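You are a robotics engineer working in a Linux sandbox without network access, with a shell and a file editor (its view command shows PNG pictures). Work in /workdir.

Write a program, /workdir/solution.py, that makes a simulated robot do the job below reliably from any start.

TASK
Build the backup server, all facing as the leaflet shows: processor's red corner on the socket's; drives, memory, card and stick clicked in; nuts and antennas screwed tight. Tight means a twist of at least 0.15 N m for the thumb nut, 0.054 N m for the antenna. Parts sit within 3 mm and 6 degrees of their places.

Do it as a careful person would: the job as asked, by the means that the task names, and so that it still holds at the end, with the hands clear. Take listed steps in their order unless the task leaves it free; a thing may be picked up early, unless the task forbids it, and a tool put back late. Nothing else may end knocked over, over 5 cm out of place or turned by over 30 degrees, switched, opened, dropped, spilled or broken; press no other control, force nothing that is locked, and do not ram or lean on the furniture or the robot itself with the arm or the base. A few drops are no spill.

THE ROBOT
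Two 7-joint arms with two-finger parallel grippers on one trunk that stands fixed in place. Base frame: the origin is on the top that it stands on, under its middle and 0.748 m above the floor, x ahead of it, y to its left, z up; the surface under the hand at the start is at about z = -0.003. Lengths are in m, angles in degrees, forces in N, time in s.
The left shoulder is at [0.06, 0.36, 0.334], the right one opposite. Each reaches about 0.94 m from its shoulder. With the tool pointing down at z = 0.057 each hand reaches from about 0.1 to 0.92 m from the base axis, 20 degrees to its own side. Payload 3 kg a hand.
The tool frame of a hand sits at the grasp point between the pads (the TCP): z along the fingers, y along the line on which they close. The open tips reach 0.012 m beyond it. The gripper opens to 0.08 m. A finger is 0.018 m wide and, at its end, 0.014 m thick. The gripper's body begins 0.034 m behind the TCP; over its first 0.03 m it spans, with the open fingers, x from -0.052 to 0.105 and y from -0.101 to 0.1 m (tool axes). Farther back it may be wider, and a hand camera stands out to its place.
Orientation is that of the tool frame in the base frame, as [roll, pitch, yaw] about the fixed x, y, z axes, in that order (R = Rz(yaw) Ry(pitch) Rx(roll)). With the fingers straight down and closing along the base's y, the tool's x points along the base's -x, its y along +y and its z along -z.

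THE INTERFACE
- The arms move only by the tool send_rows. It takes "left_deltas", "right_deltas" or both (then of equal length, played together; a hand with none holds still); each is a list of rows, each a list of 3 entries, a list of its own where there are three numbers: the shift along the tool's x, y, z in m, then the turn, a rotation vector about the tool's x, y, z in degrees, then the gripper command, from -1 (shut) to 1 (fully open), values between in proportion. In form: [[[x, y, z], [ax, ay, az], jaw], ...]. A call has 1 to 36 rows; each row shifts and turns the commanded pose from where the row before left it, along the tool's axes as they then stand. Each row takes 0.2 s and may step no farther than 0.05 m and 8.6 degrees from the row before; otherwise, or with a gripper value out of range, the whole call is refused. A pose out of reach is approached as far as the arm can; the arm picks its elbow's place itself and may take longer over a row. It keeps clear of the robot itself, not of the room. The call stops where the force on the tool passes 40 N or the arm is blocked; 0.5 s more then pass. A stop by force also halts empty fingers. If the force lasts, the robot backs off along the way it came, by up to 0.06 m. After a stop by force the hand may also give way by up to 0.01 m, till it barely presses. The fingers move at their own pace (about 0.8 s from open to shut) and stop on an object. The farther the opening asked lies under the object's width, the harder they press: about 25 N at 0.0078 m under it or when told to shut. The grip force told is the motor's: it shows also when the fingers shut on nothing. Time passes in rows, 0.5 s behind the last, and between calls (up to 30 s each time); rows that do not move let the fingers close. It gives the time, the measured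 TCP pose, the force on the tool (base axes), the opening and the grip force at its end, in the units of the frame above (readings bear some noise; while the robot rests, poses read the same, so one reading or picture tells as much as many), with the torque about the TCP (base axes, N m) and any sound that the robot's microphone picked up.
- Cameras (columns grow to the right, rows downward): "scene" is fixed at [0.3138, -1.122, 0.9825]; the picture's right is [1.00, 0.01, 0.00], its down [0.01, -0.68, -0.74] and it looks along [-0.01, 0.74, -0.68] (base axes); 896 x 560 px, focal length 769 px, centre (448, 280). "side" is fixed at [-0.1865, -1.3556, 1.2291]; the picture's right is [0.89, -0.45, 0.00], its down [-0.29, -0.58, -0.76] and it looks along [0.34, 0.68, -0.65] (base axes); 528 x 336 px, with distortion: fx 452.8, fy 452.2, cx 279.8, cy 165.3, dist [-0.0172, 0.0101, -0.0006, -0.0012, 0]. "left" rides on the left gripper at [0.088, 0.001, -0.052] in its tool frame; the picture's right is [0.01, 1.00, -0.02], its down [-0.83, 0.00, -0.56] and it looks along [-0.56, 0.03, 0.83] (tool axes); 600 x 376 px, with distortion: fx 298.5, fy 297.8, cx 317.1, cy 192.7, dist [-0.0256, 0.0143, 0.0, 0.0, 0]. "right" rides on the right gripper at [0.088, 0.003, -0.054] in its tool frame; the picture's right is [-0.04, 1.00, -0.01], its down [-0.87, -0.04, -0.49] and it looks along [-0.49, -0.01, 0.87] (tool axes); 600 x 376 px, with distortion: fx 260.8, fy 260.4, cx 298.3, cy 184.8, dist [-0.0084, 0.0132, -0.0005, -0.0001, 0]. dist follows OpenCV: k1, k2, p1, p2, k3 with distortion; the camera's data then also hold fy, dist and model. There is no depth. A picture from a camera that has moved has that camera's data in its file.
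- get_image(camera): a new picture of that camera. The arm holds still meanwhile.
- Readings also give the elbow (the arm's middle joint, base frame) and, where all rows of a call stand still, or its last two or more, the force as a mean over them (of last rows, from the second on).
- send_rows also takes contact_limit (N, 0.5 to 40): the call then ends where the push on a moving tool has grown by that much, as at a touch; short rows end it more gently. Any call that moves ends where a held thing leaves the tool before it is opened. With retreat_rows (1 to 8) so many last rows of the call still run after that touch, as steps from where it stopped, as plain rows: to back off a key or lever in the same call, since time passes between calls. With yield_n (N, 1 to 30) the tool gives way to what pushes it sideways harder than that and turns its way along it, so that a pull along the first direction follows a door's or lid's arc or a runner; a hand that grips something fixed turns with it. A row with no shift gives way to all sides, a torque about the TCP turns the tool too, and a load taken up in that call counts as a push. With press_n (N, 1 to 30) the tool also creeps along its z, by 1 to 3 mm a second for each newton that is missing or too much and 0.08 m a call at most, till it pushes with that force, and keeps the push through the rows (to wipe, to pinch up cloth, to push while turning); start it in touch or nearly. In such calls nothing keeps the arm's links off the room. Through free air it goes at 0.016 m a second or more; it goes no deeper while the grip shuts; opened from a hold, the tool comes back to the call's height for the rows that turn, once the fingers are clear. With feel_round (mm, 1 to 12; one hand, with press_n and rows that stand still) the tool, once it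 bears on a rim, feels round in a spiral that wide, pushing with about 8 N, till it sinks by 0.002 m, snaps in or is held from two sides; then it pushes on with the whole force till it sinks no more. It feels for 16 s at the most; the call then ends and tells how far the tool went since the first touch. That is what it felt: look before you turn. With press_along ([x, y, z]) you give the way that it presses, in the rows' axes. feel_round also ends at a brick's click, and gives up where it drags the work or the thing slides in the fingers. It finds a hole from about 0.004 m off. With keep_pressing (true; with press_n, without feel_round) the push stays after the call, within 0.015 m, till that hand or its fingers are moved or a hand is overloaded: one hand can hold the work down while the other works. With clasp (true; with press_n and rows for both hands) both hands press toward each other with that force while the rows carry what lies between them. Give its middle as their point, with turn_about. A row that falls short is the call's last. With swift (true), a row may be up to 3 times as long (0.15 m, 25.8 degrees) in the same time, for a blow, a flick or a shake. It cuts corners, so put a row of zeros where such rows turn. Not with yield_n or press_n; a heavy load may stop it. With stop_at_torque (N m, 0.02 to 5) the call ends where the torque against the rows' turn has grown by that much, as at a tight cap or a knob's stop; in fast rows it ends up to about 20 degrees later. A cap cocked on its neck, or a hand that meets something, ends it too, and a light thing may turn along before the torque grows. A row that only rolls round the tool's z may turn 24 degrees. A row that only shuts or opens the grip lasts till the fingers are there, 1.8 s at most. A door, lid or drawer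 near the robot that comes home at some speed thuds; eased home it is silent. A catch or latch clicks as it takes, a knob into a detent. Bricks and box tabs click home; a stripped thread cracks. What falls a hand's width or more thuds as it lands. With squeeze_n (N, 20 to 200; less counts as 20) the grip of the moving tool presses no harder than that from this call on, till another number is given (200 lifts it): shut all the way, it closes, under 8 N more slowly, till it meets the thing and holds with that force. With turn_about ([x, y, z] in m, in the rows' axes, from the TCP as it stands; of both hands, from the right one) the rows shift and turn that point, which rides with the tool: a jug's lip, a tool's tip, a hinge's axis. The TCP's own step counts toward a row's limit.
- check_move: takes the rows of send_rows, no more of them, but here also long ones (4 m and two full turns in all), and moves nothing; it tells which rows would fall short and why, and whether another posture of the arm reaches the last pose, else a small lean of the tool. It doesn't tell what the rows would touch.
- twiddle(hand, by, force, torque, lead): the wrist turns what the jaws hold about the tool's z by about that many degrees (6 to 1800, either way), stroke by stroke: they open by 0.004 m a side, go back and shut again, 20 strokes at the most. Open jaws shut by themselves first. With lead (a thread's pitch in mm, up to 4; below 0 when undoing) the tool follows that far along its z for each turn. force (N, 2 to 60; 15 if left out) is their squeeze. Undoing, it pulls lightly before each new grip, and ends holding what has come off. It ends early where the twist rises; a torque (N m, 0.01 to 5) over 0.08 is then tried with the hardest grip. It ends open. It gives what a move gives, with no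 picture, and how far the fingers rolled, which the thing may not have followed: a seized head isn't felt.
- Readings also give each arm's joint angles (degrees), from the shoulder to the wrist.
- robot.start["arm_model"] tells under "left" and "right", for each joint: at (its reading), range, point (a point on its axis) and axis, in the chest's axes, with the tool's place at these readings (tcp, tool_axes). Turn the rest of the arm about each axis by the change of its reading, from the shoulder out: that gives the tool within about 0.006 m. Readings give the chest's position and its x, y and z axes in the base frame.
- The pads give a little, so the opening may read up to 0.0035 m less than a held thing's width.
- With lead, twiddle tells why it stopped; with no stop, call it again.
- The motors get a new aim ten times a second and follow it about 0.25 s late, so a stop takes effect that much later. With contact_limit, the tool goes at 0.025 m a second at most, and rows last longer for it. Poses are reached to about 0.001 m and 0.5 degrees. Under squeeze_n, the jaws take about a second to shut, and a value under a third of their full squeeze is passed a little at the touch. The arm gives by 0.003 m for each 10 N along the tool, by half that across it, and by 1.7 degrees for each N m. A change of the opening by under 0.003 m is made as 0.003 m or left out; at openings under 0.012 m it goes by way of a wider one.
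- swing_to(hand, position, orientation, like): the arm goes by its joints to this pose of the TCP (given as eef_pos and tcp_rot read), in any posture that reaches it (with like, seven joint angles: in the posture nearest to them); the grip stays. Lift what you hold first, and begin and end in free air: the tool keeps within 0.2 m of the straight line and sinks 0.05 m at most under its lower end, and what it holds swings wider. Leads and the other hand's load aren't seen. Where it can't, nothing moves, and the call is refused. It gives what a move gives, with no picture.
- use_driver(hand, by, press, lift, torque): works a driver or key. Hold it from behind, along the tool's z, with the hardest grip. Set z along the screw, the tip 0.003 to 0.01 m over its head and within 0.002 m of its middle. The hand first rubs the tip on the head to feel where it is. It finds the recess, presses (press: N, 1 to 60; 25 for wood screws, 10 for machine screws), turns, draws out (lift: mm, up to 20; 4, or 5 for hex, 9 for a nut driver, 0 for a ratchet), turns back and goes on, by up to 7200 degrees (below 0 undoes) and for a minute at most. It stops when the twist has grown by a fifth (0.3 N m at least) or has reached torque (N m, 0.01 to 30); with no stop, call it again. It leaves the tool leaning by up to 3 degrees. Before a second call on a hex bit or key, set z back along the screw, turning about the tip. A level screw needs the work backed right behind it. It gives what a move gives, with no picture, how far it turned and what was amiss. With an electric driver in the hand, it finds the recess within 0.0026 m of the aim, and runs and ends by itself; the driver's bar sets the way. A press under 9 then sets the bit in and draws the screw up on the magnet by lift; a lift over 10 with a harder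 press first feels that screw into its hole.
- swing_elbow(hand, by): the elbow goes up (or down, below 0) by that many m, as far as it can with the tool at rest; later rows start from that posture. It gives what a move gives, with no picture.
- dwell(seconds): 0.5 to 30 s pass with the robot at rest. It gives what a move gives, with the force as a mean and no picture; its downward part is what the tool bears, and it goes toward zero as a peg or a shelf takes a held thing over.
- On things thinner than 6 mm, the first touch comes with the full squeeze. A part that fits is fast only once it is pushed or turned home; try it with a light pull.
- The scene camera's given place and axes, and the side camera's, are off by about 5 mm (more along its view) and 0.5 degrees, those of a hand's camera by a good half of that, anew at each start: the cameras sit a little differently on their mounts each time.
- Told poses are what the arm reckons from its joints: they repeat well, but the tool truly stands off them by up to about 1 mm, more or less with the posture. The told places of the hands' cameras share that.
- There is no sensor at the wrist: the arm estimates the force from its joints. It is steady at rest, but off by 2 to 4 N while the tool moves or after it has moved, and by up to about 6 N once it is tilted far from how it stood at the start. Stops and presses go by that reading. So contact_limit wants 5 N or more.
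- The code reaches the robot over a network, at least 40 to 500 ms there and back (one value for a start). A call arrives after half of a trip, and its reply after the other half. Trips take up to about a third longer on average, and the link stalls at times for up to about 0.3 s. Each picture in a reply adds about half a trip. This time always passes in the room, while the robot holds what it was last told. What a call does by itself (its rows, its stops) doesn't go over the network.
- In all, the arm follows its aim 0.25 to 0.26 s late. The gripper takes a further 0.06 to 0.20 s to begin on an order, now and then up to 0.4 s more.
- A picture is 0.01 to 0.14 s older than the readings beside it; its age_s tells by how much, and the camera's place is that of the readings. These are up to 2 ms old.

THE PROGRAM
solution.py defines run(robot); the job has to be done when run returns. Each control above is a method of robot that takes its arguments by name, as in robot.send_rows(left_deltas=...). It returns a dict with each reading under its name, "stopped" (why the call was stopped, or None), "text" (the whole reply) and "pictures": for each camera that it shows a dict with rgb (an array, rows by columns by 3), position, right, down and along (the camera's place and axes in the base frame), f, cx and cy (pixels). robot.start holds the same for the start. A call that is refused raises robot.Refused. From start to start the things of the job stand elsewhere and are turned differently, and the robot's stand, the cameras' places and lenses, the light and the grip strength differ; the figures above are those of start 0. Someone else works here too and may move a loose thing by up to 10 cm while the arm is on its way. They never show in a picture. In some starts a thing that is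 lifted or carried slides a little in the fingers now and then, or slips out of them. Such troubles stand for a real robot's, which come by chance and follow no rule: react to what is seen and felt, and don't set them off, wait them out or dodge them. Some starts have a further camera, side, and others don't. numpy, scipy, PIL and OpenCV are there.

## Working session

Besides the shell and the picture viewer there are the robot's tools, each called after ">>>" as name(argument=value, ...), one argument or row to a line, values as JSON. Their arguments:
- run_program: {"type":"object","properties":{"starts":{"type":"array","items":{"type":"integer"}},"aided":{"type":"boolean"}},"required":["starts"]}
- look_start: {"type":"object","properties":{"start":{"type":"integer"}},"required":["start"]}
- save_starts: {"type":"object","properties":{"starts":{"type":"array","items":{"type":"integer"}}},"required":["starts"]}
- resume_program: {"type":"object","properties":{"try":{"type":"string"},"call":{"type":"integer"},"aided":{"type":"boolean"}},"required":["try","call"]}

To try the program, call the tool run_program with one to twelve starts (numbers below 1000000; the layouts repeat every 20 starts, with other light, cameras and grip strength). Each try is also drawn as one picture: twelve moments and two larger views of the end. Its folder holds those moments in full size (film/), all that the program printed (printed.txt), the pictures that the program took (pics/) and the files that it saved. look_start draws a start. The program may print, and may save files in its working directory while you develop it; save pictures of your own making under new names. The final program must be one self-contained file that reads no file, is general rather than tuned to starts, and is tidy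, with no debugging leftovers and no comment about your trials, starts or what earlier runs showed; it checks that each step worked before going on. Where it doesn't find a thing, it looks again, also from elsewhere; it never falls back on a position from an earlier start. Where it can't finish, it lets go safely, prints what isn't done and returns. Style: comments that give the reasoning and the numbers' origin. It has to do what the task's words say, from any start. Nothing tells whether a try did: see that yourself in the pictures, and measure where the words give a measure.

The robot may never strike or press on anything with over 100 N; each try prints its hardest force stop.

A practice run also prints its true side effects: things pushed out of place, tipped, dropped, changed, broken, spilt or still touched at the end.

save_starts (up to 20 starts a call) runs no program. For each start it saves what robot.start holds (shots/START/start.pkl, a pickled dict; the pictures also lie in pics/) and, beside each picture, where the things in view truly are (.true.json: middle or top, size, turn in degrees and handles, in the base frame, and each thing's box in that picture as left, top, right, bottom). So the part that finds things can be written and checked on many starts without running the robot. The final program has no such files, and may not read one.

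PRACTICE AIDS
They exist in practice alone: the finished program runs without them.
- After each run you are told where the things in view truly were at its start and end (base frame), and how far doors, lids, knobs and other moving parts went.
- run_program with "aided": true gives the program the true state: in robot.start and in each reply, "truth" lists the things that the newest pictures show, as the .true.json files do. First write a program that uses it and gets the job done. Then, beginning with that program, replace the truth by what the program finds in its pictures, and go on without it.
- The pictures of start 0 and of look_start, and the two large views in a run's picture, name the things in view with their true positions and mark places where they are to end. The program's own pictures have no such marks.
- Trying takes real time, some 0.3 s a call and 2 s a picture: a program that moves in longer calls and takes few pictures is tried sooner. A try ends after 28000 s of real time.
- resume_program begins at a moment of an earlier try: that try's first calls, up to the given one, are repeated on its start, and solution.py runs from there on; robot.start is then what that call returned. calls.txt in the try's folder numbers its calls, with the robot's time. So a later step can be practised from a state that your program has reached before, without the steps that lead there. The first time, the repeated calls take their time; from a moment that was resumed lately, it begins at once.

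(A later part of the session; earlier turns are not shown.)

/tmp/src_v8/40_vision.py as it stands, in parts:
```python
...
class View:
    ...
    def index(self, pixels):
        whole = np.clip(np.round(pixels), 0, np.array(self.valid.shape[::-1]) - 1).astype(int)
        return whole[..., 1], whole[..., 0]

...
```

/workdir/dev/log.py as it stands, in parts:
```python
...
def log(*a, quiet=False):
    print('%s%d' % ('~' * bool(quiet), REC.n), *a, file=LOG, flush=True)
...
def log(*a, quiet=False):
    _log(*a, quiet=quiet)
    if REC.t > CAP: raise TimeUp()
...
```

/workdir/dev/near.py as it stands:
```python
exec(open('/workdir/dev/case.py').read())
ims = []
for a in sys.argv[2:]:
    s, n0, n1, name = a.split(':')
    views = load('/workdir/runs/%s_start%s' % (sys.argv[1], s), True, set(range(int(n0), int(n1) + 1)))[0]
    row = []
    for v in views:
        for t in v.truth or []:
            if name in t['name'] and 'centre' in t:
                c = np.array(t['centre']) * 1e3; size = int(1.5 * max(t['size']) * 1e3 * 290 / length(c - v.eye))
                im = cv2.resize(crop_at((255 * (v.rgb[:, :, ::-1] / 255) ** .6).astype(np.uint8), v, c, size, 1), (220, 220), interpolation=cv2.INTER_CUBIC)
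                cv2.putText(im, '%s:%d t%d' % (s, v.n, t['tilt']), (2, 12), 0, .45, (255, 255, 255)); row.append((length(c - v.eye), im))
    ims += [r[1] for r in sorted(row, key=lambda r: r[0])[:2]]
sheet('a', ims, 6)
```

```bash
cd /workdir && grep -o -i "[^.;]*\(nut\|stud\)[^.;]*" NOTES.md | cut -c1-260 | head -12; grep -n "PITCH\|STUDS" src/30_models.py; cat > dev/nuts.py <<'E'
import glob, re, collections, numpy as np, sys
out = collections.defaultdict(list)
for f in sorted(glob.glob('/workdir/runs/0[234]*/log.txt')):
    if int(f.split('/')[-2][:3]) < int(sys.argv[1]): continue
    kind = None; ent = None
    for l in open(f, errors='replace'):
        l = l.replace('np.float64', '')
        m = re.match(r'~?(\d+) == ([a-z ]+?) (\[|None)', l)
        if m: kind = m.group(2).split()[-1]; ent = None
        if ' entered ' in l and 'not' not in l: ent = l
        m = re.match(r'~?(\d+) +pushed.*\(\((\S+)\), \S+\) \[', l)
        if m and ent and kind in ('nut', 'antenna'): out[kind].append((float(m.group(2)), f.split('/')[-2].replace('_start', ':') + ':' + m.group(1), re.sub(' +', ' ', ent[ent.index('entered') + 8:].strip())))
for k, v in out.items():
    v.sort(); print(k, len(v), np.percentile([x[0] for x in v], [0, 3, 10, 50, 80, 90]))
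    for x in v[-(12 if k == 'nut' else 4):]: print('  ', *x)
E
python3 dev/nuts.py 28; python3 dev/near.py 039 172:525:533:nut 172:452:547:nut 172:884:1159:nut 169:610:618:nut
```

```text
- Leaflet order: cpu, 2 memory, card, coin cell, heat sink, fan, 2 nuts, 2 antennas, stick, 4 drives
 start 19 has a nut on its side
02: hand seems to bear on a stud 43
- run 023: own strokes (180 deg, 20 N) run a nut down w/o drift (7 s a stroke)
 ONE nut alone levers the fan up by 8 deg (it rests on the fins) -> run both nuts down first, then tighten
py RUN a b fan nut
- v4: own strokes + short twiddles, nut order, untwist, per-kind mouth, 5 deg pitches
12:STUDS = [(-119, -36), (-47, -36)]
18:PITCH = 0.8                         # of an M5 thread
44:    for stud, post in zip(STUDS, POSTS):
116:    'yellow', (2,), STUDS, yaw=0, period=30, rim=80, floor=68.5, tips=5,
nut 53 [3.4   3.712 4.22  4.8   5.62  6.18 ]
   5.5 039:174:412 1 [-0.1 -0.3 -5.4]
   5.7 039:179:464 1 [ 0.2 -0.3 -4.3]
   5.9 035:127:1294 1 [-0.2 -0.1 -4.3]
   5.9 035:130:912 1 [-0.3 -0.4 -4.3]
   6.1 033:89:556 1 [ 0.3 0.1 -4.5]
   6.1 039:168:384 1 [-0. 0.2 -4.5]
   6.2 038:143:1123 1 [ 0.1 0.1 -4.3]
   6.5 038:147:1627 1 [-0.3 0.1 -5.5]
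   6.7 039:168:476 1 [-0.1 0.2 -3.9]
   8.0 039:161:524 1 [ 0.2 0.1 -3.8]
   8.1 039:172:457 1 [ 0.1 -0.4 -3.4]
   9.1 039:169:543 1 [ 0.4 -0.6 -2.6]
antenna 48 [-5.     0.361  2.34   3.2    3.66   3.83 ]
   3.9 039:176:658 1 [ 0.4 -0.4 -4.4]
   4.1 035:133:710 1 [-0.1 0.3 -4.8]
   4.2 033:91:1039 1 [ 0.2 0.4 -4. ]
   4.9 033:89:755 1 [-0.1 0.1 -4.1]
```

```bash
cd /workdir && wc -l src/* && ls runs | tail -15 && cat dev/build.sh && cat dev/ed.py
```

```text
     7 src/10_head.py
   212 src/20_geom.py
   144 src/30_models.py
   244 src/40_vision.py
   196 src/45_find.py
   142 src/46_fallen.py
   204 src/48_scene.py
   258 src/50_arm.py
   202 src/55_grip.py
   799 src/60_job.py
  2408 total
038_start151
038_start155
038_start158
039_start160
039_start161
039_start163
039_start166
039_start168
039_start169
039_start171
039_start172
039_start174
039_start176
039_start177
039_start179
#!/bin/bash
cd /workdir/dev; cat ../src/*.py "$@" > ../solution.py; python3 -m py_compile ../solution.py
def sub(f, a, b, n=1):
    f = '/workdir/' + (f if '/' in f else 'src/' + [x for x in __import__('os').listdir('/workdir/src') if x.startswith(f)][0])
    s = open(f).read(); assert s.count(a) >= 1, (f, a); assert n == 0 or s.count(a) == 1, ('many', a); open(f, 'w').write(s.replace(a, b))
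def between(f, a, b, new):
    f = '/workdir/src/' + [x for x in __import__('os').listdir('/workdir/src') if x.startswith(f)][0]
    s = open(f).read(); i = s.index(a); j = s.index(b, i) if b else len(s); open(f, 'w').write(s[:i] + new + s[j:])
```

View /workdir/v/a.png

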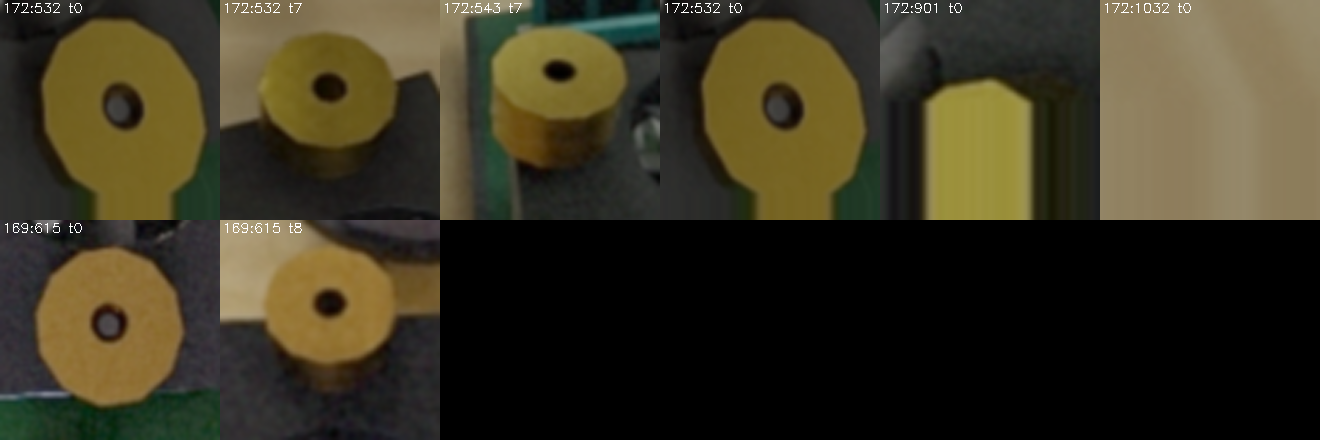

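```bash
cd /workdir && sed -n 1,420p src/60_job.py
```

```text
# ---------------------------------------------------------------------------------------------
# The job
# ---------------------------------------------------------------------------------------------

CLEAR_HEIGHT = 155          # over the tallest thing (an antenna on the server), wherever it may stand
GENTLE_STEP = 10            # a row's length near things: 50 mm/s, at which a late stop stays under 100 N
SLIDE = 13                  # a part may hang that much lower than it was taken, and still be held
ATTEMPTS = 18


class Job:
    def __init__(self, robot):
        self.arms = [Arm(robot, 'left'), Arm(robot, 'right')]
        self.scene = Scene([arm.shoulder for arm in self.arms])
        self.working = None         # the one arm that is over the table
        self.grip = None            # while a part is in the hand

    # Getting about -----------------------------------------------------------------------------

    def park(self, arm):
        """Take the hand aside, and turn the narrow side of the shoulder to the work."""
        if apart(arm.aim, arm.aside).max() > 5:
            arm.follow(arm.route(arm.aim, arm.aside, arm.aside[2, 3]))
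        arm.swing(arm.aside, arm.posture(arm.aside, -45 * arm.side))

    def use(self, arm):
        """The hands do not keep clear of each other by themselves, so one works at a time."""
        if arm is not self.working:
            if self.working is not None:
                self.park(self.working)
            arm.swing(arm.aside)
            self.working = arm

    def arms_in_turn(self):
        return sorted(self.arms, key=lambda arm: arm is not self.working)

    def moving(self, arm, pose, grip):
        """The hand at that pose, with what it carries."""
        if grip is None:
            return arm.hand(pose, arm.opening)
        return arm.hand(pose, grip.width) + [grip.part.body.at(pose @ inverse(grip.hold))]

    def clear_height(self, arm, pose, grip):
        """The height of the tool at which it and its load pass over everything but the leaflet."""
        return CLEAR_HEIGHT + pose[2, 3] - min(body.bottom for body in self.moving(arm, pose, grip))

    def way(self, arm, start, end, grip=None):
        """The lowest way that keeps 12 mm from everything, or else the one that keeps farthest."""
        def room(pose):
            return self.scene.room(self.moving(arm, pose, grip), grip and grip.part)

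        def ways():
            if length((end - start)[:2, 3]) < 120:
                yield [], arm.route(start, end), []
                lowest = max(start[2, 3], end[2, 3])
            else:
                lowest = max(self.clear_height(arm, pose, grip) for pose in (start, end))
            for height, straight in itertools.product(lowest + np.array([0, 40, 90, 150, 220]), (0, 50)):
                a, b = (shift(z=np.clip(height - pose[2, 3], 0, straight)) @ pose for pose in (start, end))
                yield [a] * bool(straight), arm.route(a, b, height), [end] * bool(straight)

        tried, enough = [], min(12, room(start) - 0.5, room(end) - 0.5)
        for up, across, down in ways():
            tried.append((up + across + down, min(map(room, across))))
            if tried[-1][1] > enough:
                break
        if best(tried)[1] < min(enough, 5): log('  TIGHT WAY', round(best(tried)[1], 1), round(enough, 1)) #dev
        return best(tried)[0]

    def go(self, arm, pose, step=ROW_SHIFT):
        self.use(arm)
        arm.move(self.way(arm, arm.aim, pose, self.grip), step)

    def untwist(self, onwards=None):
        """Swing into the plain posture, and on to over a further pose, high enough for the 50 mm that a swing may sink.

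        Led by rows towards its shoulder or away from it, an arm twists, and from there it does not get far.
        """
        arm, twisted = self.working, abs(self.working.joints[2]) > 50 or abs(self.working.joints[4]) > 70
        for more in (50, 120, 190) if twisted or onwards is not None else ():
            height = self.clear_height(arm, arm.aim, self.grip) + more
            here, there = (arm.eased(shift(z=max(height - pose[2, 3], 0)) @ pose)
                           for pose in (arm.aim, arm.aim if onwards is None else onwards))
            if all(self.scene.room(self.moving(arm, pose, self.grip), self.grip and self.grip.part) > 40
                   for pose in arm.route(here, there)[::-2]):
                before = np.round(arm.joints) #dev
                arm.follow(self.way(arm, arm.aim, here, self.grip), 3 * GENTLE_STEP)
                for pose in [here] * bool(twisted) + [there] * (onwards is not None):
                    arm.swing(pose)
                log('  untwist', more, before, np.round(arm.joints), quiet=abs(arm.joints[2]) < 50) #dev
                return

    def look_from(self, arm, poses):
        """A list with the picture from the first of the poses that is free and in reach, if any is."""
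        self.use(arm)
        free = (pose for pose in poses if abs(arm.twist(pose)) < 155
                and self.scene.room(self.moving(arm, pose, self.grip), self.grip and self.grip.part) > 18)
        for pose in itertools.islice(free, 10):
            way = self.way(arm, arm.aim, pose, self.grip)
            if arm.reaches(way):
                arm.follow(way)
                return [self.look(arm)]
        log('  no viewpoint') #dev
        return []

    # Looking -----------------------------------------------------------------------------------

    def look(self, arm):
        view = arm.look()
        if self.grip is not None:
            self.grip.part.body = self.grip.part.body.at(arm.pose @ inverse(self.grip.hold))
            view.load = [self.grip.part.body]
        return view

    def sweep(self, arm, xs, ys):
        """Pictures from over a grid of places; higher ahead, where the leaflet stands 260 mm tall."""
        places = [(x, y) for row, y in enumerate(ys) for x in xs[::-1 if row % 2 else 1]]
        return [view for x, y in places for view in self.look_from(
            arm, (arm.viewpoint(np.array([x, y, max(340, 200 + 0.45 * x)]), 0, 0, (380 - x) / 20 - more)
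                  for more in (0, 15, 30)))]

    def sweep_table(self):
        return [view for arm in self.arms_in_turn()
                for view in self.sweep(arm, (230, 370, 490), arm.side * np.array([440, 270, 100]))]

    def views_round(self, arm, middle, nearer=0):
        """Pictures of a place from above and from all round it."""
        bearing, views = np.degrees(np.arctan2(*(middle - arm.shoulder)[1::-1])), []
        for twist, slant, distance in ((0, 0, 280), (75, 20, 260), (-10, 38, 240), (-90, 20, 260), (-175, 40, 240)):
            views += self.look_from(arm, (arm.viewpoint(middle, distance - nearer + more, bearing + arm.side * twist,
                                                        slant + (30 - slant) * more / 100) for more in (0, 40, 80)))
        return views

    def survey(self):
        """Find the server, measure the cameras' mounts on it, and find the parts."""
        scene = self.scene
        views = self.sweep_table()
        scene.server = find_server(views)
        leaflet = find_leaflet(views, scene.server.pose[2, 3])
        scene.fixed.append(leaflet.at(shift(x=-5) @ leaflet.pose))      # it is known no better than that
        near = [view for arm in self.arms_in_turn() for view in self.views_round(arm, scene.server.middle)]
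        around = near + [view for view in views if view.sees(scene.server.corners).mean() > 0.9]
        # A picture that is first laid on the wrong edges comes right once the others have shown the mounts' errors.
        for ways in (leeway(4, 8, 0.3, 1.5), leeway(4, 4, 0.2, 1), leeway(2, 2, 0.1, 0.4)):
            scene.server = calibrate(scene.server, around, ways)
        scene.table = scene.server.pose[2, 3]
        balance(scene.server, around)
        log('server', six(scene.server.pose), scene.server.scale, len(around), 'leaflet', six(leaflet.pose)); dump_cal(self) #dev
        scene.ground, scene.first_server = find_ground(views, scene.server), scene.server
        scene.find_parts(views)
        scene.first_backdrops = [scene.backdrop(view) for view in views + near]

    def likeliest(self, part, views, area):
        """A lost part as (body, merit). Where the pictures leave a doubt, look at the likeliest places from nearer."""
        scene, kind, asked = self.scene, part.kind, []
        of_server = sorted(views, key=lambda view: view.sees(scene.server.corners).mean())[-4:]
        if views and of_server[-1].sees(scene.server.corners).mean() > 0.5 and not self.track_server(of_server):
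            self.find_server_again(self.working)
        dump_case(self, part, views, area) #dev
        found = scene.search_anew(part, views, area)
        hints = [(body.middle, merit) for body, merit in found]
        if part.was_lost:
            hints.append((np.r_[part.last_seen[:2], scene.table + HOLDER_TOP], 0.45))
        for place, merit in sorted(hints, key=lambda hint: -hint[1]):
            if best(found)[1] < min(SURE, merit + 0.25) and len(asked) < 3 and all(length(place - other) > 50 for other in asked):
                log('  closer', round(merit, 2), place.round()) #dev
                asked.append(place)
                near = self.views_round(self.arms[int(place[1] < 0)], place, 50)
                shown = near + sorted(views, key=lambda view: length(view.eye - place))[:6 - len(near)]
                dump_case(self, part, shown, area_round(place, kind.shape.radius + 50)) #dev
                found = [pair for pair in found if length(pair[0].middle - place) > 30]
                found += scene.search_anew(part, shown, area_round(place, kind.shape.radius + 50))
                views = views + near
        body, merit = best(found)
        log('  found', kind.name, round(merit, 2), body and (np.array(body.note), six(body.pose), true_error(part, body))) #dev
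        return body and faced(kind, body, views, scene.bodies(), True), merit

    def look_again(self, part):
        """Look for a part round the place where it was last, and then over the whole table."""
        found = []
        if part.was_lost:
            x, y = np.clip(part.last_seen[0], 260, 440), part.last_seen[1]
            views = self.sweep(self.arms[int(y < 0)], (x - 70, x + 70), (y - 90, y, y + 90))
            found.append(self.likeliest(part, views, area_round(part.last_seen, 220)))
        if best(found)[1] < LIKELY:
            found.append(self.likeliest(part, self.sweep_table(), WORK_AREA))
        if best(found)[1] < 0.6 * LIKELY:                       # near pictures will check on a weak find
            raise Trouble('it is nowhere to be seen')
        part.body = best(found)[0]
        self.scene.note_seat(part)
        if part.seat is not None: log('  SEAT') #dev

    def close_views(self, grip, leaving=False):
        """Two near pictures of a part: one from about where the grip comes, one at a wide angle to it."""
        arm, tool, views = grip.arm, grip.tool, []
        arm.opening = WIDEST
        aims = [tool, arm.eased(tool_pose(tool[:3, 3], heading_of(tool)), 0.8)]
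        aims = aims[:1] if apart(*aims)[1] < 4 else aims
        for angles in [(80, -80, 55, -55, 115, -115), (0, 20, -20, 180)][::-1 if leaving else 1]:
            poses = [(0.5 * back + 0.4 * abs(abs(angle) - angles[0]), aim @ turn(z=angle) @ shift(z=-back))
                     for aim in aims for angle in angles for back in (65, 100, 135, 175)]
            poses.sort(key=lambda pair: pair[0] + arm.effort(pair[1]))
            views += self.look_from(arm, (pose for _, pose in poses))
        return self.broadside_views(grip, views) + views

    def broadside_views(self, grip, views):
        """A further picture of a plate's face, if those given do not tell its front from its back."""
        arm, kind, body, others = grip.arm, grip.part.kind, grip.part.body, self.scene.bodies(grip.part)
        if kind not in (CARD, DRIVE) or lean_of(body.pose) > 20 or self.scene.other_hand or abs(
                front_shown(kind, body, views, others) - front_shown(kind, body.spun(180), views, others)) > 0.2:
            return []
        log('  broadside', quiet=True) #dev
        poses = [arm.viewpoint(body.world(kind.front[0]).mean(0), distance, yaw_of(body.pose) + side + aside, slant)
                 for distance in (190, 260) for side in (90, -90) for aside in (0, 30, -30) for slant in (35, 45)]
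        return self.look_from(arm, sorted(poses, key=arm.effort))

    def track_server(self, views):
        """Follow the server's small shifts. False if the last picture does not show it where it was."""
        scene, held = self.scene, self.grip and self.grip.part
        before, fits = scene.server.at(shift(z=scene.table - scene.server.pose[2, 3]) @ scene.server.pose), []
        for doubt in (0.3, 1.5):
            scene.put_server(before)
            scene.put_server(fit(before, views, leeway(doubt, 0.1, 0, 0.4 * doubt), scene.bodies(before, held), 150)[0])
            leap = length(scene.server.corners - before.corners).max() > 2      # less likely than a false fit
            fits.append((scene.server, scene.support(views[-1], held) - 0.08 * leap))
        server, score = best(fits)
        log('  server', len(views), six(inverse(before.pose) @ server.pose), [round(f[1], 2) for f in fits], quiet=score > .42 and apart(before.pose, server.pose).max() < 1.5) #dev
        scene.put_server(server if score > 0.35 else before)
        return score > 0.35

    def find_server_again(self, arm):
        scene = self.scene
        x, y = np.clip(scene.server.middle[0], 280, 400), scene.server.middle[1]
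        views = self.sweep(arm, (x - 70, x + 70), (y - 110, y + 110, y))
        server = scene.server.at(find_server(views).pose)
        server.pose[2, 3] = scene.table
        fits = []
        for start in (scene.server, server):
            scene.put_server(start)
            fits.append(fit(start, views, leeway(4, 0.1, 0, 2), scene.bodies(start, self.grip and self.grip.part), 200))
        scene.put_server(best(fits)[0])
        log('  SERVER AGAIN', six(scene.server.pose), [round(f[1], 2) for f in fits]) #dev

    def measure_near(self, part, views):
        """The part as near pictures show it, or None if they do not show it where it was."""
        scene, kind, before = self.scene, part.kind, part.body
        others, area = scene.bodies(part), area_round(before.middle, before.shape.radius + 20)
        (body, score), enough = scene.measure(faced(kind, before, views, others), views, others, 1.2, True), 0.4
        for attitudes in (UPRIGHT, kind.fallen):
            for start, _ in scene.search(kind, views, area, others, attitudes):
                if length(start.middle - before.middle) < 15:
                    other, enough = scene.measure(start, views, others, 1.2, True), 0.27    # its colour is there
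                    body, score = other if other[1] > score + 0.02 else (body, score)
            if score > 0.45 and lean_of(before.pose) < 45:
                break
        self.note = round(score, 2), enough, round(lean_of(body.pose)) #dev
        if score * max(scene.credit(kind, body, views, others), 1) < enough:
            return None
        if lean_of(body.pose) < 8:                              # it leans in its slot, and the fingers will right it
            body = scene.settled(body)
        alike = likenesses(kind, body) + likenesses(kind, body, kind in (CARD, DRIVE, CELL, FAN, PROCESSOR))
        as_planned = min(alike, key=lambda one: apart(one.pose, before.pose)[1])
        return faced(kind, as_planned, views, others, part.was_lost)

    def has_left(self, part, views):
        """Whether the pictures show enough of a part's place to tell that it is not there."""
        hiding = self.scene.bodies(part)
        if sum(edges.share.sum() for edges in edges_of(part.body, views, hiding, 1)) < 40:
            return False
        return fit(part.body, views, leeway(2, 5, 1, 3), hiding, 100)[1] < 0.25

    def locate(self, part, views):
        """Measure a part in near pictures. False if it or a neighbour is not where it was."""
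        scene, before = self.scene, part.body
        body = self.measure_near(part, views)
        part.body = body or before
        log('  located', len(views), six(inverse(before.pose) @ part.body.pose), *self.note, true_error(part), faced.note if part.kind.front else '', quiet=self.note[0] > .42 and true_error.size < 1.4 and len(views) > 1 and not self.note[2]) #dev
        gone = [other for other in scene.parts if other is not part and other.body and other.seat is None
                and other.body.gap(before) < 120 and self.has_left(other, views)] + [part] * (body is None)
        for other in gone:
            log('  MOVED', other.kind.name, true_error(other)) #dev
            (other.refute if other is part else other.lose)()
        for other in gone:
            if other.body is None:
                self.look_again(other)
        return not gone and (apart(before.pose, part.body.pose) < (12, 16)).all()

    # Taking a part -----------------------------------------------------------------------------

    def in_reach(self, grip, *onwards):
        """Whether the arm can take the part where it is, and carry it to a further pose of the part."""
        arm = grip.arm
        self.use(arm)
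        poses = arm.route(arm.aim, grip.tool, self.clear_height(arm, grip.tool, None))
        for pose in onwards:
            poses += arm.route(grip.tool, pose @ grip.hold, self.clear_height(arm, grip.tool, grip))
        return arm.reaches(poses)

    def takers(self, giving_arm, part, seats):
        arms = [arm for arm in self.arms if arm is not giving_arm]
        grips = sorted(grips_from_top(arms, part, seats, self.scene.server), key=lambda grip: grip.cost)
        cheapest = {}                                           # of the seats that one hold can go to
        for grip in grips:
            if grip.cost < 170 and grip.hold.tobytes() not in cheapest and fits_at_seat(grip, self.scene):
                cheapest[grip.hold.tobytes()] = grip
        return list(cheapest.values())

    def grip_to_seat(self, arms, part, seats):
        """The easiest grip that takes the part straight to one of the seats, if there is any."""
        scene, beyond = self.scene, set()
        grips = (grip for grip in with_room(grips_from_top(arms, part, seats, scene.server), scene)
                 if (grip.arm, grip.hold.tobytes()) not in beyond and fits_at_seat(grip, scene))
        for grip in itertools.islice(grips, 60):
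            log('  option', grip.note, grip.arm.name, 'w', round(grip.width), 'lean', round(180 - lean_of(grip.tool)), 'along', round(grip.hold[0, 3]), quiet=grip.note[0] < 70) #dev
            if not self.in_reach(grip):
                beyond.add((grip.arm, grip.hold.tobytes()))
            elif self.in_reach(grip, scene.server.pose @ grip.seat):
                return grip
        return None

    def grip_to_hand(self, arms, part, seats):
        """The easiest grip that takes the part to the other hand, if there is any."""
        takers = {arm: self.takers(arm, part, seats) for arm in arms}
        for grip in itertools.islice(with_room(grips_from_above(arms, part), self.scene), 120):
            if any(self.in_reach(grip, pose) for _, pose in meetings(grip, takers[grip.arm])[:2]):
                log('  pick', grip.note, grip.arm.name, 'w', round(grip.width), 'lean', round(180 - lean_of(grip.tool)), six(grip.hold)) #dev
                return grip
        return None

    def grip_to_table(self, arms, part):
        """Any grip at all: the part can be set down in the open, and taken anew there."""
        grips = (grip for source in (grips_from_above, rough_grips)
                 for grip in itertools.islice(with_room(source(arms, part), self.scene), 30))
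        grip = next(filter(self.in_reach, grips), None) #dev
        log('  to table', grip and (grip.note, round(grip.width), round(grip.overlap), six(grip.hold))); return grip #dev
        return next(filter(self.in_reach, grips), None)

    def drag(self, part):
        """Draw a part that lies against something away from it, under the shut fingers."""
        if part.seat is not None or any(stands_in(part.body, holder) for holder in self.scene.holders):
            return
        for arm, tool, way in itertools.islice(drags(self.arms, part, self.scene), 15):
            self.use(arm)
            if arm.reaches(arm.route(arm.aim, tool, self.clear_height(arm, tool, None)) + [shift(*way) @ tool]):
                log('  DRAG', way.round(), round(180 - lean_of(tool)), part.body.middle.round()) #dev
                part.dragged.append(part.body.middle + DRAG * unit(way))
                arm.set_jaws(0)
                self.go(arm, shift(z=HOVER) @ tool, GENTLE_STEP)
                arm.feel_to(shift(z=-3) @ tool, 1.6, 8)
                part.lose()
                arm.lean_on(shift(z=-2) @ arm.pose)             # some 7 N, and less than a card is thick
                arm.follow([shift(*way) @ arm.aim], 4, free=False)
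                raise Trouble('it had to be drawn into the open')

    def make_room(self, part):
        """The tall drives may keep the hands off a part. Stand one in a bay, to be clicked in when its turn comes."""
        drives = [other for other in self.scene.parts if other.kind is DRIVE]
        if part.kind is DRIVE or part.body.gap(self.scene.server) < 10 or not any(
                drive.body and drive.seat is None and length(drive.body.middle - part.body.middle) < 200 for drive in drives):
            return False
        log('  MAKE ROOM') #dev
        self.fill(DRIVE, self.scene.free_places(DRIVE)[-1], loosely=True)
        return True

    def choose(self, part, seats):
        while True:
            if part.body is None:
                self.look_again(part)
            self.untwist()
            if len(part.missed) > 2 * len(part.dragged) + 1:
                self.drag(part)
            arms = self.arms_in_turn()
            grip = self.grip_to_seat(arms, part, seats) if lean_of(part.body.pose) < 50 else None
            if grip is None and part.seat is None:
                if lean_of(part.body.pose) < 8 and self.make_room(part):
                    continue
                grip = self.grip_to_hand(arms, part, seats)
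                if grip is None and self.make_room(part):
                    continue
                grip = grip or self.grip_to_table(arms, part)
            if grip is None:
                part.passed_over += 1
                self.drag(part)
                raise Trouble('no hand gets at it')
            return grip

    def approach(self, grip):
        grip.arm.set_jaws(grip.opening)
        self.go(grip.arm, grip.hover, GENTLE_STEP)

    def close_on(self, grip):
        """From the hover, go over the part and shut the fingers."""
        arm, part = grip.arm, grip.part
        part.missed.append(grip.tips)                           # till it is known to have worked
        arm.feel_to(grip.tool, 4, 15)
        short, back = (arm.pose - grip.tool)[:3, 3], unit((grip.hover - grip.tool)[:3, 3])
        if length(np.cross(short, back)) > 2.5 or short @ back > max(2.5, 0.4 * grip.overlap):
            raise Trouble('the fingers do not get round it')
        if short @ back > 1.5:                                  # one stands on a holder or a mat's edge
            arm.follow([shift(*0.7 * back) @ arm.pose], 2)
        hold = between_pads(inverse(part.body.pose) @ arm.pose, grip.hold)
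        arm.set_jaws(0)
        log('  width', round(arm.width, 1), round(grip.width, 1), arm.reply[arm.name + '_grasp_force'], arm.force, quiet=abs(arm.width - grip.width + 1) < 1.5) #dev
        if not max(grip.width - 5, 0.9) < arm.width < grip.width + 2.5:         # the pads give by up to 3.5 mm
            if (part.seat is not None or part.was_lost) and arm.width < grip.width / 3 and not self.scene.other_hand:
                part.refute()
            raise Trouble('the fingers did not close on it')
        part.missed.pop()
        grip.hold, grip.width, self.grip, arm.heard = hold, arm.width, grip, ''

    def lift_out(self):
        """Draw the part out of its holder, twisting it to and fro: if it jammed, the light mat would come along."""
        arm, shape = self.grip.arm, self.grip.part.kind.shape
        twist = min(4.5, np.degrees(0.8 / shape.high[0]))       # its ends move by a little more than the slot's play
        steps = [(0, 0, 0.6 * row, 0, 0, twist * np.sin(row * np.pi / 3)) for row in range(1, 25)] + [(0, 0, 24, 0, 0, 0)]
        arm.move([nudged(arm.aim, np.array(step), self.grip.part.body.middle) for step in steps], 2.5)

    def take_in_seat(self, part, seats):
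        grip = self.choose(part, [min(seats, key=lambda seat: apart(seat, part.seat)[1])])
```

```bash
cd /workdir && sed -n 420,800p src/60_job.py
```

```text
        grip = self.choose(part, [min(seats, key=lambda seat: apart(seat, part.seat)[1])])
        self.approach(grip)
        if not self.track_server([grip.arm.look()]):
            self.find_server_again(grip.arm)
        self.approach(grip)
        self.close_on(grip)

    def take(self, part, seats):
        for _ in range(4):
            grip = self.choose(part, seats)
            if length(grip.arm.wrist(grip.tool)) < NEAREST + 20:
                self.untwist(grip.tool)
            views = self.close_views(grip)
            if not views or self.locate(part, views):
                break
        else:
            raise Trouble('its place stays in doubt')
        self.approach(grip)
        score = fit(part.body, [grip.arm.look()], leeway(0.7, 0.5, 1.5, 1), self.scene.bodies(part))[1]
        log('  pre', round(score, 2), true_error(part), quiet=score > .38 and true_error.size < 1.6) #dev
        if score < 0.3:                                         # someone may have moved it just now
            views = self.close_views(grip)
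            if views and not self.locate(part, views):
                raise Trouble('it was moved')
            self.approach(grip)
        self.close_on(grip)
        part.seat = None
        self.lift_out()

    def hand_over(self, seats):
        """Hold the part out to the other hand, which looks at it and takes it by its top."""
        giver, scene = self.grip, self.scene
        part, other = giver.part, self.arms[giver.arm is self.arms[0]]
        other.swing(other.aside)
        for taker, pose in meetings(giver, self.takers(giver.arm, part, seats))[:12]:
            if all(grip.arm.reaches(grip.arm.route(grip.arm.aim, pose @ grip.hold, MEETING_PLACE[2] + 20))
                   for grip in (giver, taker)):
                break
        else:
            self.park(other)
            self.put_down()
            raise Trouble('no hand gets it to its seat')
        log('  meeting', round(taker.width), six(taker.hold), six(pose)) #dev
        self.go(giver.arm, pose @ giver.hold, 2 * GENTLE_STEP)
        part.body = part.body.at(giver.arm.pose @ inverse(giver.hold))
        self.grip, self.working, scene.other_hand = None, taker.arm, giver.hand(part.body.pose, giver.width)
        try:
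            views = self.close_views(taker)
            body, score = fit(part.body, views, leeway_about(giver.tool, part.body, (2, 1, 2, 1, 4, 1)),
                              scene.other_hand, 200)
            log('  offered', len(views), six(inverse(part.body.pose) @ body.pose), round(score, 2), true_error(part, body)) #dev
            if score < 0.25:
                raise Trouble('it is not seen in the fingers')
            part.body = faced(part.kind, body, views, scene.other_hand, True)       # its underside shows only now
            if apart(part.body.pose, body.pose)[1] > 45:
                turned = inverse(part.body.pose) @ body.pose
                giver.hold, giver.lift = turned @ giver.hold, turned[:3, :3] @ giver.lift
                raise Trouble('it is the other way round')
            self.approach(taker)
            self.close_on(taker)
        finally:
            keeper, leaver = (taker, giver) if self.grip else (giver, taker)
            self.grip, self.working, scene.other_hand = keeper, keeper.arm, []
            leaver.arm.set_jaws(leaver.width + 8)
            leaver.arm.follow([leaver.arm.aim @ shift(z=-PARTING)], GENTLE_STEP)
            self.park(leaver.arm)

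    # Putting it in -----------------------------------------------------------------------------

    def over_seat(self, height, beside=(0, 0)):
        """The tool's pose with the part that far over its home."""
        return self.scene.server.pose @ self.grip.seat @ shift(*beside, height) @ self.grip.hold

    def off_seat(self):
        """Where the held part is, seen from its home."""
        return inverse(self.scene.server.pose @ self.grip.seat) @ self.grip.arm.pose @ inverse(self.grip.hold)

    def follow_slide(self, view):
        """See whether the held part has slid down or swivelled between the pads, and if so allow for it."""
        grip, body, tool = self.grip, self.grip.part.body, self.grip.arm.pose
        if grip.part.kind in (PROCESSOR, CELL) or grip.part.kind.clicks and grip.width < 12:
            return                                              # too little shows; that is left to touch
        view.load, pads = [], tool @ shift(z=TIP - min(grip.overlap, 18) / 2)
        still = fit(body, [view], leeway_about(pads, body, (0.4,) * 6), [self.scene.server])[1]
        slid, score = best(fit(lower, [view], leeway_about(pads, lower, (1, 0.4, 2, 0.3, 5, 0.3)), [self.scene.server], 150)
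                           for lower in (body.at(shift(z=-down) @ body.pose) for down in (1, 5, 9, 13)))
        log('  held', round(still, 2), round(score, 2), six(inverse(body.pose) @ slid.pose), true_error(grip.part), quiet=score < still + .12 and true_error.size < 2) #dev
        if score > max(still + 0.15, 0.5):
            grip.part.body, grip.hold = slid, between_pads(inverse(slid.pose) @ tool, grip.hold)
            if not fits_at_seat(grip, self.scene, 0):
                self.put_down()
                raise Trouble('it has slid too far')
        view.load = [grip.part.body]

    def bring(self, rim):
        """Carry the part over its seat, and see that both are still as they were before going lower."""
        arm, views = self.grip.arm, []
        for height, step in ((CLEAR_HEIGHT - self.grip.seat[2, 3], 3 * GENTLE_STEP), (rim + SLIDE + 4, GENTLE_STEP)):
            self.go(arm, self.over_seat(height), step)
            views.append(self.look(arm))
            self.follow_slide(views[-1])
            if not self.track_server(views):
                before = self.scene.server.pose
                self.find_server_again(arm)
                if apart(before, self.scene.server.pose).max() > 3:
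                    raise Trouble('the server is not where it was')
                self.go(arm, self.over_seat(height), step)

    def enter(self, tries):
        """Get the part into the mouth of its seat. False if it has not gone in at so many tries.

        The play is some 0.3 mm a side, and camera and arm are good to 0.5 mm. So the part is set down
        lightly, and where it bears on the rim it is lifted and set down a little beside, in the order
        of a sunflower's seeds. Nothing is dragged over the rim.
        """
        grip, arm, kind = self.grip, self.grip.arm, self.grip.part.kind
        rim = expected = (kind.rim - kind.floor) * self.scene.server.scale
        self.bring(rim)
        seed, height, probes, depth = 0, rim + SLIDE, [], 0.55 * kind.mouth
        notes = [] #dev
        for count in range(tries):
            beside = 0.45 * np.sqrt(seed) * np.array([np.cos(2.4 * count), np.sin(2.4 * count)])
            if probes and min(probes)[0] < rim - depth:         # as the rim has turned out, that one was in
                beside, probes = min(probes)[1:], []
            arm.move([shift(z=max(height, rim) + 4 - self.off_seat()[2, 3]) @ arm.pose,
                      self.over_seat(max(height, rim) + 4, beside)], 4)
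            arm.feel_to(self.over_seat(rim - min(kind.mouth + 0.8, 4.5), beside), 1.6, 14)
            height = self.off_seat()[2, 3]
            notes.append(np.r_[self.off_seat()[:2, 3], height - expected].round(1)) #dev
            if height < rim - depth or 'snap' in arm.heard:
                log('  entered', len(notes), *notes[:-1][:2], notes[-1], quiet=len(notes) < 3) #dev
                grip.hold = shift(*self.off_seat()[:2, 3], rim - expected) @ grip.hold
                grip.part.seat, grip.part.turned = grip.seat, 0
                return True
            probes.append((height, *beside))
            seed = 0 if height > rim + 1.5 else seed + 1
            rim = max(rim, height)                              # the part may have slid down in the fingers
        log('  not entered', *notes[:4], true_error(grip.part, grip.part.body.at(arm.pose @ inverse(grip.hold)))) #dev
        return False

    def lower(self):
        """Lower the part in its seat till it bears."""
        for height, step in ((10, 4), (-1.5, 1.6)):
            if self.off_seat()[2, 3] > height + 2:
                self.grip.arm.feel_to(shift(z=height - self.off_seat()[2, 3]) @ self.grip.arm.aim, step, 12)

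    def push_home(self):
        """Push no harder than it takes: catches want 5 to 25 N. True if it feels and sounds like home."""
        arm, kind = self.grip.arm, self.grip.part.kind
        hardest, stalled, snapped = 32 if kind.clicks else 20 if kind is CELL else 0, 0, 0
        notes = [] #dev
        for _ in range(30):
            height, force = self.off_seat()[2, 3], arm.force
            snapped += 'snap' in arm.heard                      # it takes up to 2 mm before the part is down
            home = snapped > 2 or height < 0.8 and (snapped > 0 or not kind.clicks)
            stalled = stalled + 1 if length(force) > max(hardest, 12) else 0
            notes.append((round(height, 1), round(force[2]))) #dev
            bears = (arm.pose - arm.aim)[2, 3] > 1.2 and force[2] > 4
            if bears and (home or not hardest) or stalled > 3 or height < -5:       # the last: it slides in the fingers
                break
            # A millimetre more is 3 to 6 N. The arm bends aside under a push; 0.1 mm a newton undoes most of that.
            aside = 0.1 * (force[:2] - force[:2].clip(-2, 2))
            arm.lean_on(shift(*aside, 0 if stalled else -1) @ arm.aim)
        log('  pushed', len(notes), *notes[:-1][-2:], notes[-1], force[:2], six(self.off_seat()), arm.heard, quiet=len(notes) < 12 and abs(height) < 1.2) #dev
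        arm.lean_on(shift(z=(arm.pose - arm.aim)[2, 3] - 0.3) @ arm.aim)
        return home and abs(height) < 1.5 and kind is not PROCESSOR     # its socket is too shallow to go by feel

    def widest_stroke(self):
        """The pose from which the wrist has room for the widest stroke round the screwed part, and its angle."""
        arm, grip = self.grip.arm, self.grip
        now = arm.twist(arm.aim)
        for first, angle in [*((first, 180) for first in (90, 130, 50)),
                             *((first, 90) for first in (45, 90, 0, 135, -45)), (now + 20, 40)]:
            twists = np.r_[np.linspace(now, first, 12), np.linspace(first, first - angle, 12)]
            poses = [arm.aim @ turn(z=now - twist) for twist in twists]
            if all(self.scene.room(arm.hand(pose, grip.width + 9), grip.part) > 2 for pose in poses) and arm.reaches(poses):
                break
        log('  stroke', round(first), angle, round(now), quiet=angle == 180) #dev
        return poses[11], angle

    def wind_back(self, start, opening):
        """Each stroke starts from the same place, or the light server would be walked over the table."""
        arm = self.grip.arm
        arm.set_jaws(opening)
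        arm.roll(arm.twist(arm.aim) - arm.twist(start))
        arm.move([shift(z=(arm.aim - start)[2, 3] - min(self.off_seat()[2, 3] + 1, 0)) @ start])

    def run_down(self, start, angle):
        """Screw the part on till shortly before it bears."""
        arm, part = self.grip.arm, self.grip.part
        while part.turned + angle / 2 < part.kind.thread * part.body.scale:
            self.wind_back(start, self.grip.width + 9 if part.turned else 0)    # held till its thread has caught
            arm.set_jaws(0)
            if arm.width < self.grip.width / 2:
                raise Trouble('it has left its thread')
            arm.roll(angle, PITCH)
            part.turned += angle
        show(self, 'run down') #dev

    def tighten(self, start, angle):
        """Turn on till the twist has twice reached two thirds more than asked for: the arm only estimates it.

        True if the part first ran on freely, as it does on a thread that has been met squarely.
        """
        arm, asked = self.grip.arm, self.grip.part.kind.tight
        torque, reached, rolled = asked * 5 / 3, 0, 0
        while rolled < 3000 and torque > 1.1 * asked:
            self.wind_back(start, self.grip.width + 9)
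            arm.unfold_wrist()
            stopped = arm.call('twiddle', hand=arm.name, by=min(angle, 120), force=60, lead=PITCH, torque=torque)
            show(self, 'twiddle') #dev
            if not stopped:
                reached, rolled = 0, rolled + min(angle, 120)
            elif 'torque asked for' in stopped:
                reached += 1
            elif 'slip' in stopped:                             # a weak grip does not get that far
                torque *= 0.9
            else:
                raise Trouble(stopped)
            if reached == 2:
                return rolled > 0
        raise Trouble('it did not come tight')

    def let_go(self):
        grip, arm, part = self.grip, self.grip.arm, self.grip.part
        part.body = part.body.at(arm.pose @ inverse(grip.hold))
        if part.seat is not None:
            part.seat = grip.seat @ shift(z=max(self.off_seat()[2, 3], 0))
            self.scene.put_server(self.scene.server)
        self.grip = None
        arm.set_jaws(grip.width + 6)
        arm.rise(length(grip.lift) + 25)

    def inspect(self, grip):
        """See from two sides how the part sits. True if it is inside the task's 3 mm and 6 degrees."""
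        part, scene, kind = grip.part, self.scene, grip.part.kind
        views = self.close_views(grip, leaving=True)
        if not self.track_server(views):
            self.find_server_again(grip.arm)
            views = self.close_views(grip)
        home, others = part.body.at(scene.server.pose @ grip.seat), scene.bodies(part)
        snapped = 'snap' in grip.arm.heard                      # which it does only if it faces the right way
        starts = [body if snapped else faced(kind, body, views, others, part.was_lost) for body in (home, part.body)]
        close, loose = (best(fit(body, views, ways, others) for body in starts)
                        for ways in (leeway(0.4, 0.4, 0.3, 0.5), leeway(1, 2, 2, 1)))
        seen, score = loose if loose[1] > close[1] + 0.08 else close      # a loose fit always finds a little more
        off, angle = seen.middle - home.middle, lean_of(seen.pose) if kind.tight else apart(seen.pose, home.pose)[1]
        log('  seated', off.round(1), round(angle, 1), round(score, 2), 'true', true_error(part, home), quiet=length(off) < 1.2 and angle < 2 and score > .4 and true_error.size < 1.5) #dev
        is_home = length(off) < 2.5 and angle < (6 if kind.clicks else 4.5)     # a plate leans by its slot's play
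        cocked = kind.clicks and not snapped and abs(seen.pose[2, 0]) * kind.shape.high[0] > 1.5    # an end rides on the rim
        if score < 0.25:
            part.lose()
        elif not cocked and (is_home or (kind.clicks or kind.tight) and length(off[:2]) < 3 and angle < 20):
            part.seat = grip.seat @ shift(z=max(off[2], 0))
            scene.put_server(scene.server)
            return is_home
        else:
            part.body, part.seat = seen, None       # it is lifted and set in anew
        return False

    def put_down(self):
        """Set the held part down level in the open, turned so that the hand has room."""
        scene, grip, arm = self.scene, self.grip, self.grip.arm
        body = scene.settled(grip.part.body.at(tool_pose((0, 0, 500)) @ inverse(grip.hold)))
        body = body.at(shift(*scene.open_place(arm.shoulder, grip.part) - body.middle[:2], scene.table - body.bottom) @ body.pose)
        log('  open place', body.middle.round()) #dev
        tool = min((body.spun(angle).pose @ grip.hold for angle in range(0, 360, 30)), key=lambda tool: arm.effort(tool)
                   - 10 * scene.room(self.moving(arm, shift(z=MAT) @ tool, grip), grip.part))
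        self.go(arm, shift(z=HOLDER_TOP + 5) @ tool, GENTLE_STEP)
        arm.feel_to(shift(z=-2) @ tool, 2, 10)
        self.let_go()

    # The whole ---------------------------------------------------------------------------------

    def install(self, part, seats, loosely):
        if part.body is None:
            self.look_again(part)
        again = part.seat is not None
        if self.grip is None:
            (self.take_in_seat if again else self.take)(part, seats)
        if not again:
            self.untwist()
            if self.grip.seat is None:
                self.hand_over(seats)
            if not (self.enter(13) or self.enter(32)):          # these cover 1.6 and 2.5 mm around the aim
                self.put_down()
                raise Trouble('it does not enter its seat')
        grip, kind = self.grip, part.kind
        self.lower()
        if kind.tight and lean_of(grip.arm.aim) < 178.5:        # it waits on its post for an upright hand
            self.let_go()
            return self.install(part, seats, loosely)
        if kind.tight:
            self.push_home()
            stroke = self.widest_stroke()
            self.run_down(*stroke)
            sure = loosely or self.tighten(*stroke)
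        else:
            sure = loosely or self.push_home()
        self.let_go()
        if not sure and not (self.inspect(grip) and (again or 'snap' in grip.arm.heard or not kind.clicks)):
            raise Trouble('it is not home')
        if not loosely:
            part.seat, part.home = grip.seat, True
            self.scene.put_server(self.scene.server)

    def recover(self):
        """After a trouble, get the hand into free air and find out what has become of its part."""
        arm, grip = self.working, self.grip
        if arm is None:
            return
        arm.follow([arm.pose])
        if grip is not None and grip.part.seat is None and arm.width < grip.width / 2:
            grip.part.body, self.grip = grip.part.body.at(arm.pose @ inverse(grip.hold)), None
            grip.part.lose()
        if self.grip is not None and grip.part.seat is not None:
            self.let_go()
            self.inspect(grip)
        elif arm.aim[2, 3] < CLEAR_HEIGHT:
            if self.grip is None:
                arm.set_jaws(max(arm.opening, arm.width + 6))
            arm.rise(40)

    def fill(self, kind, place, loosely=False):
        """Get a part of that kind home at the place. The one nearest to the robot goes first, while there is room."""
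        scene, part, held = self.scene, None, 0
        seats = [scene.seat(kind, place, angle) for angle in range(0, 360, kind.period)]
        for attempt in range(ATTEMPTS):
            try:
                if attempt:
                    self.recover()
                    held = held + 1 if self.grip else 0
                    if held == 2 or held and self.grip.part is not part:
                        self.put_down()
                free = [other for other in scene.parts if other.kind is kind and (other.seat is None or other.sits_at(place))]
                part = min(free, key=lambda other: (other.seat is None, other.passed_over, other is not part,
                                                    other.body.middle[0] if other.body else 0))
                log('==', kind.name, part.body and part.body.middle.round(), '%ds' % REC.t) #dev
                return self.install(part, seats, loosely)
            except Trouble as trouble:
                why = trouble
                log('  TROUBLE', str(trouble)[:80]) #dev
            except Exception: log(__import__('traceback').format_exc()[-700:]); why = 'CRASH'; break #dev
        raise Trouble(f'{kind.name}: {why}')

    def build(self):
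        """Do the leaflet's steps in their order."""
        for arm in self.arms:
            arm.follow([shift(z=max(340 - arm.aim[2, 3], 0)) @ arm.aim])
        for arm in sorted(self.arms, key=lambda arm: -arm.side * arm.aim[1, 3]):
            self.park(arm)
        self.survey()
        for kind in LEAFLET_ORDER:
            if kind is NUT:         # the fan overhangs the fins: one nut alone, once tight, would lever it up
                self.fill(kind, kind.places[-1], loosely=True)
            for place in kind.places:
                try: self.fill(kind, place); continue #dev
                except Trouble as trouble: log('GIVEN UP', trouble); self.leave_off(); continue #dev
                self.fill(kind, place)

    def leave_off(self):
        """Set down what is still in the hand, and take the hand away."""
        for step in (self.recover, lambda: self.grip and self.put_down(),
                     lambda: self.working and self.park(self.working)):
            try:
                step()
            except Trouble as trouble:
                print('While leaving off:', trouble)


def run(robot):
    robot = start_log(robot) #dev
    job = Job(robot)
    try:
        job.build()
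    except Trouble as trouble:
        print('Stopped:', trouble)
    job.leave_off()
    left = [part.kind.name for part in job.scene.parts if not part.home]
    print('Not done: ' + ', '.join(left) if left else 'The server is built.')
```

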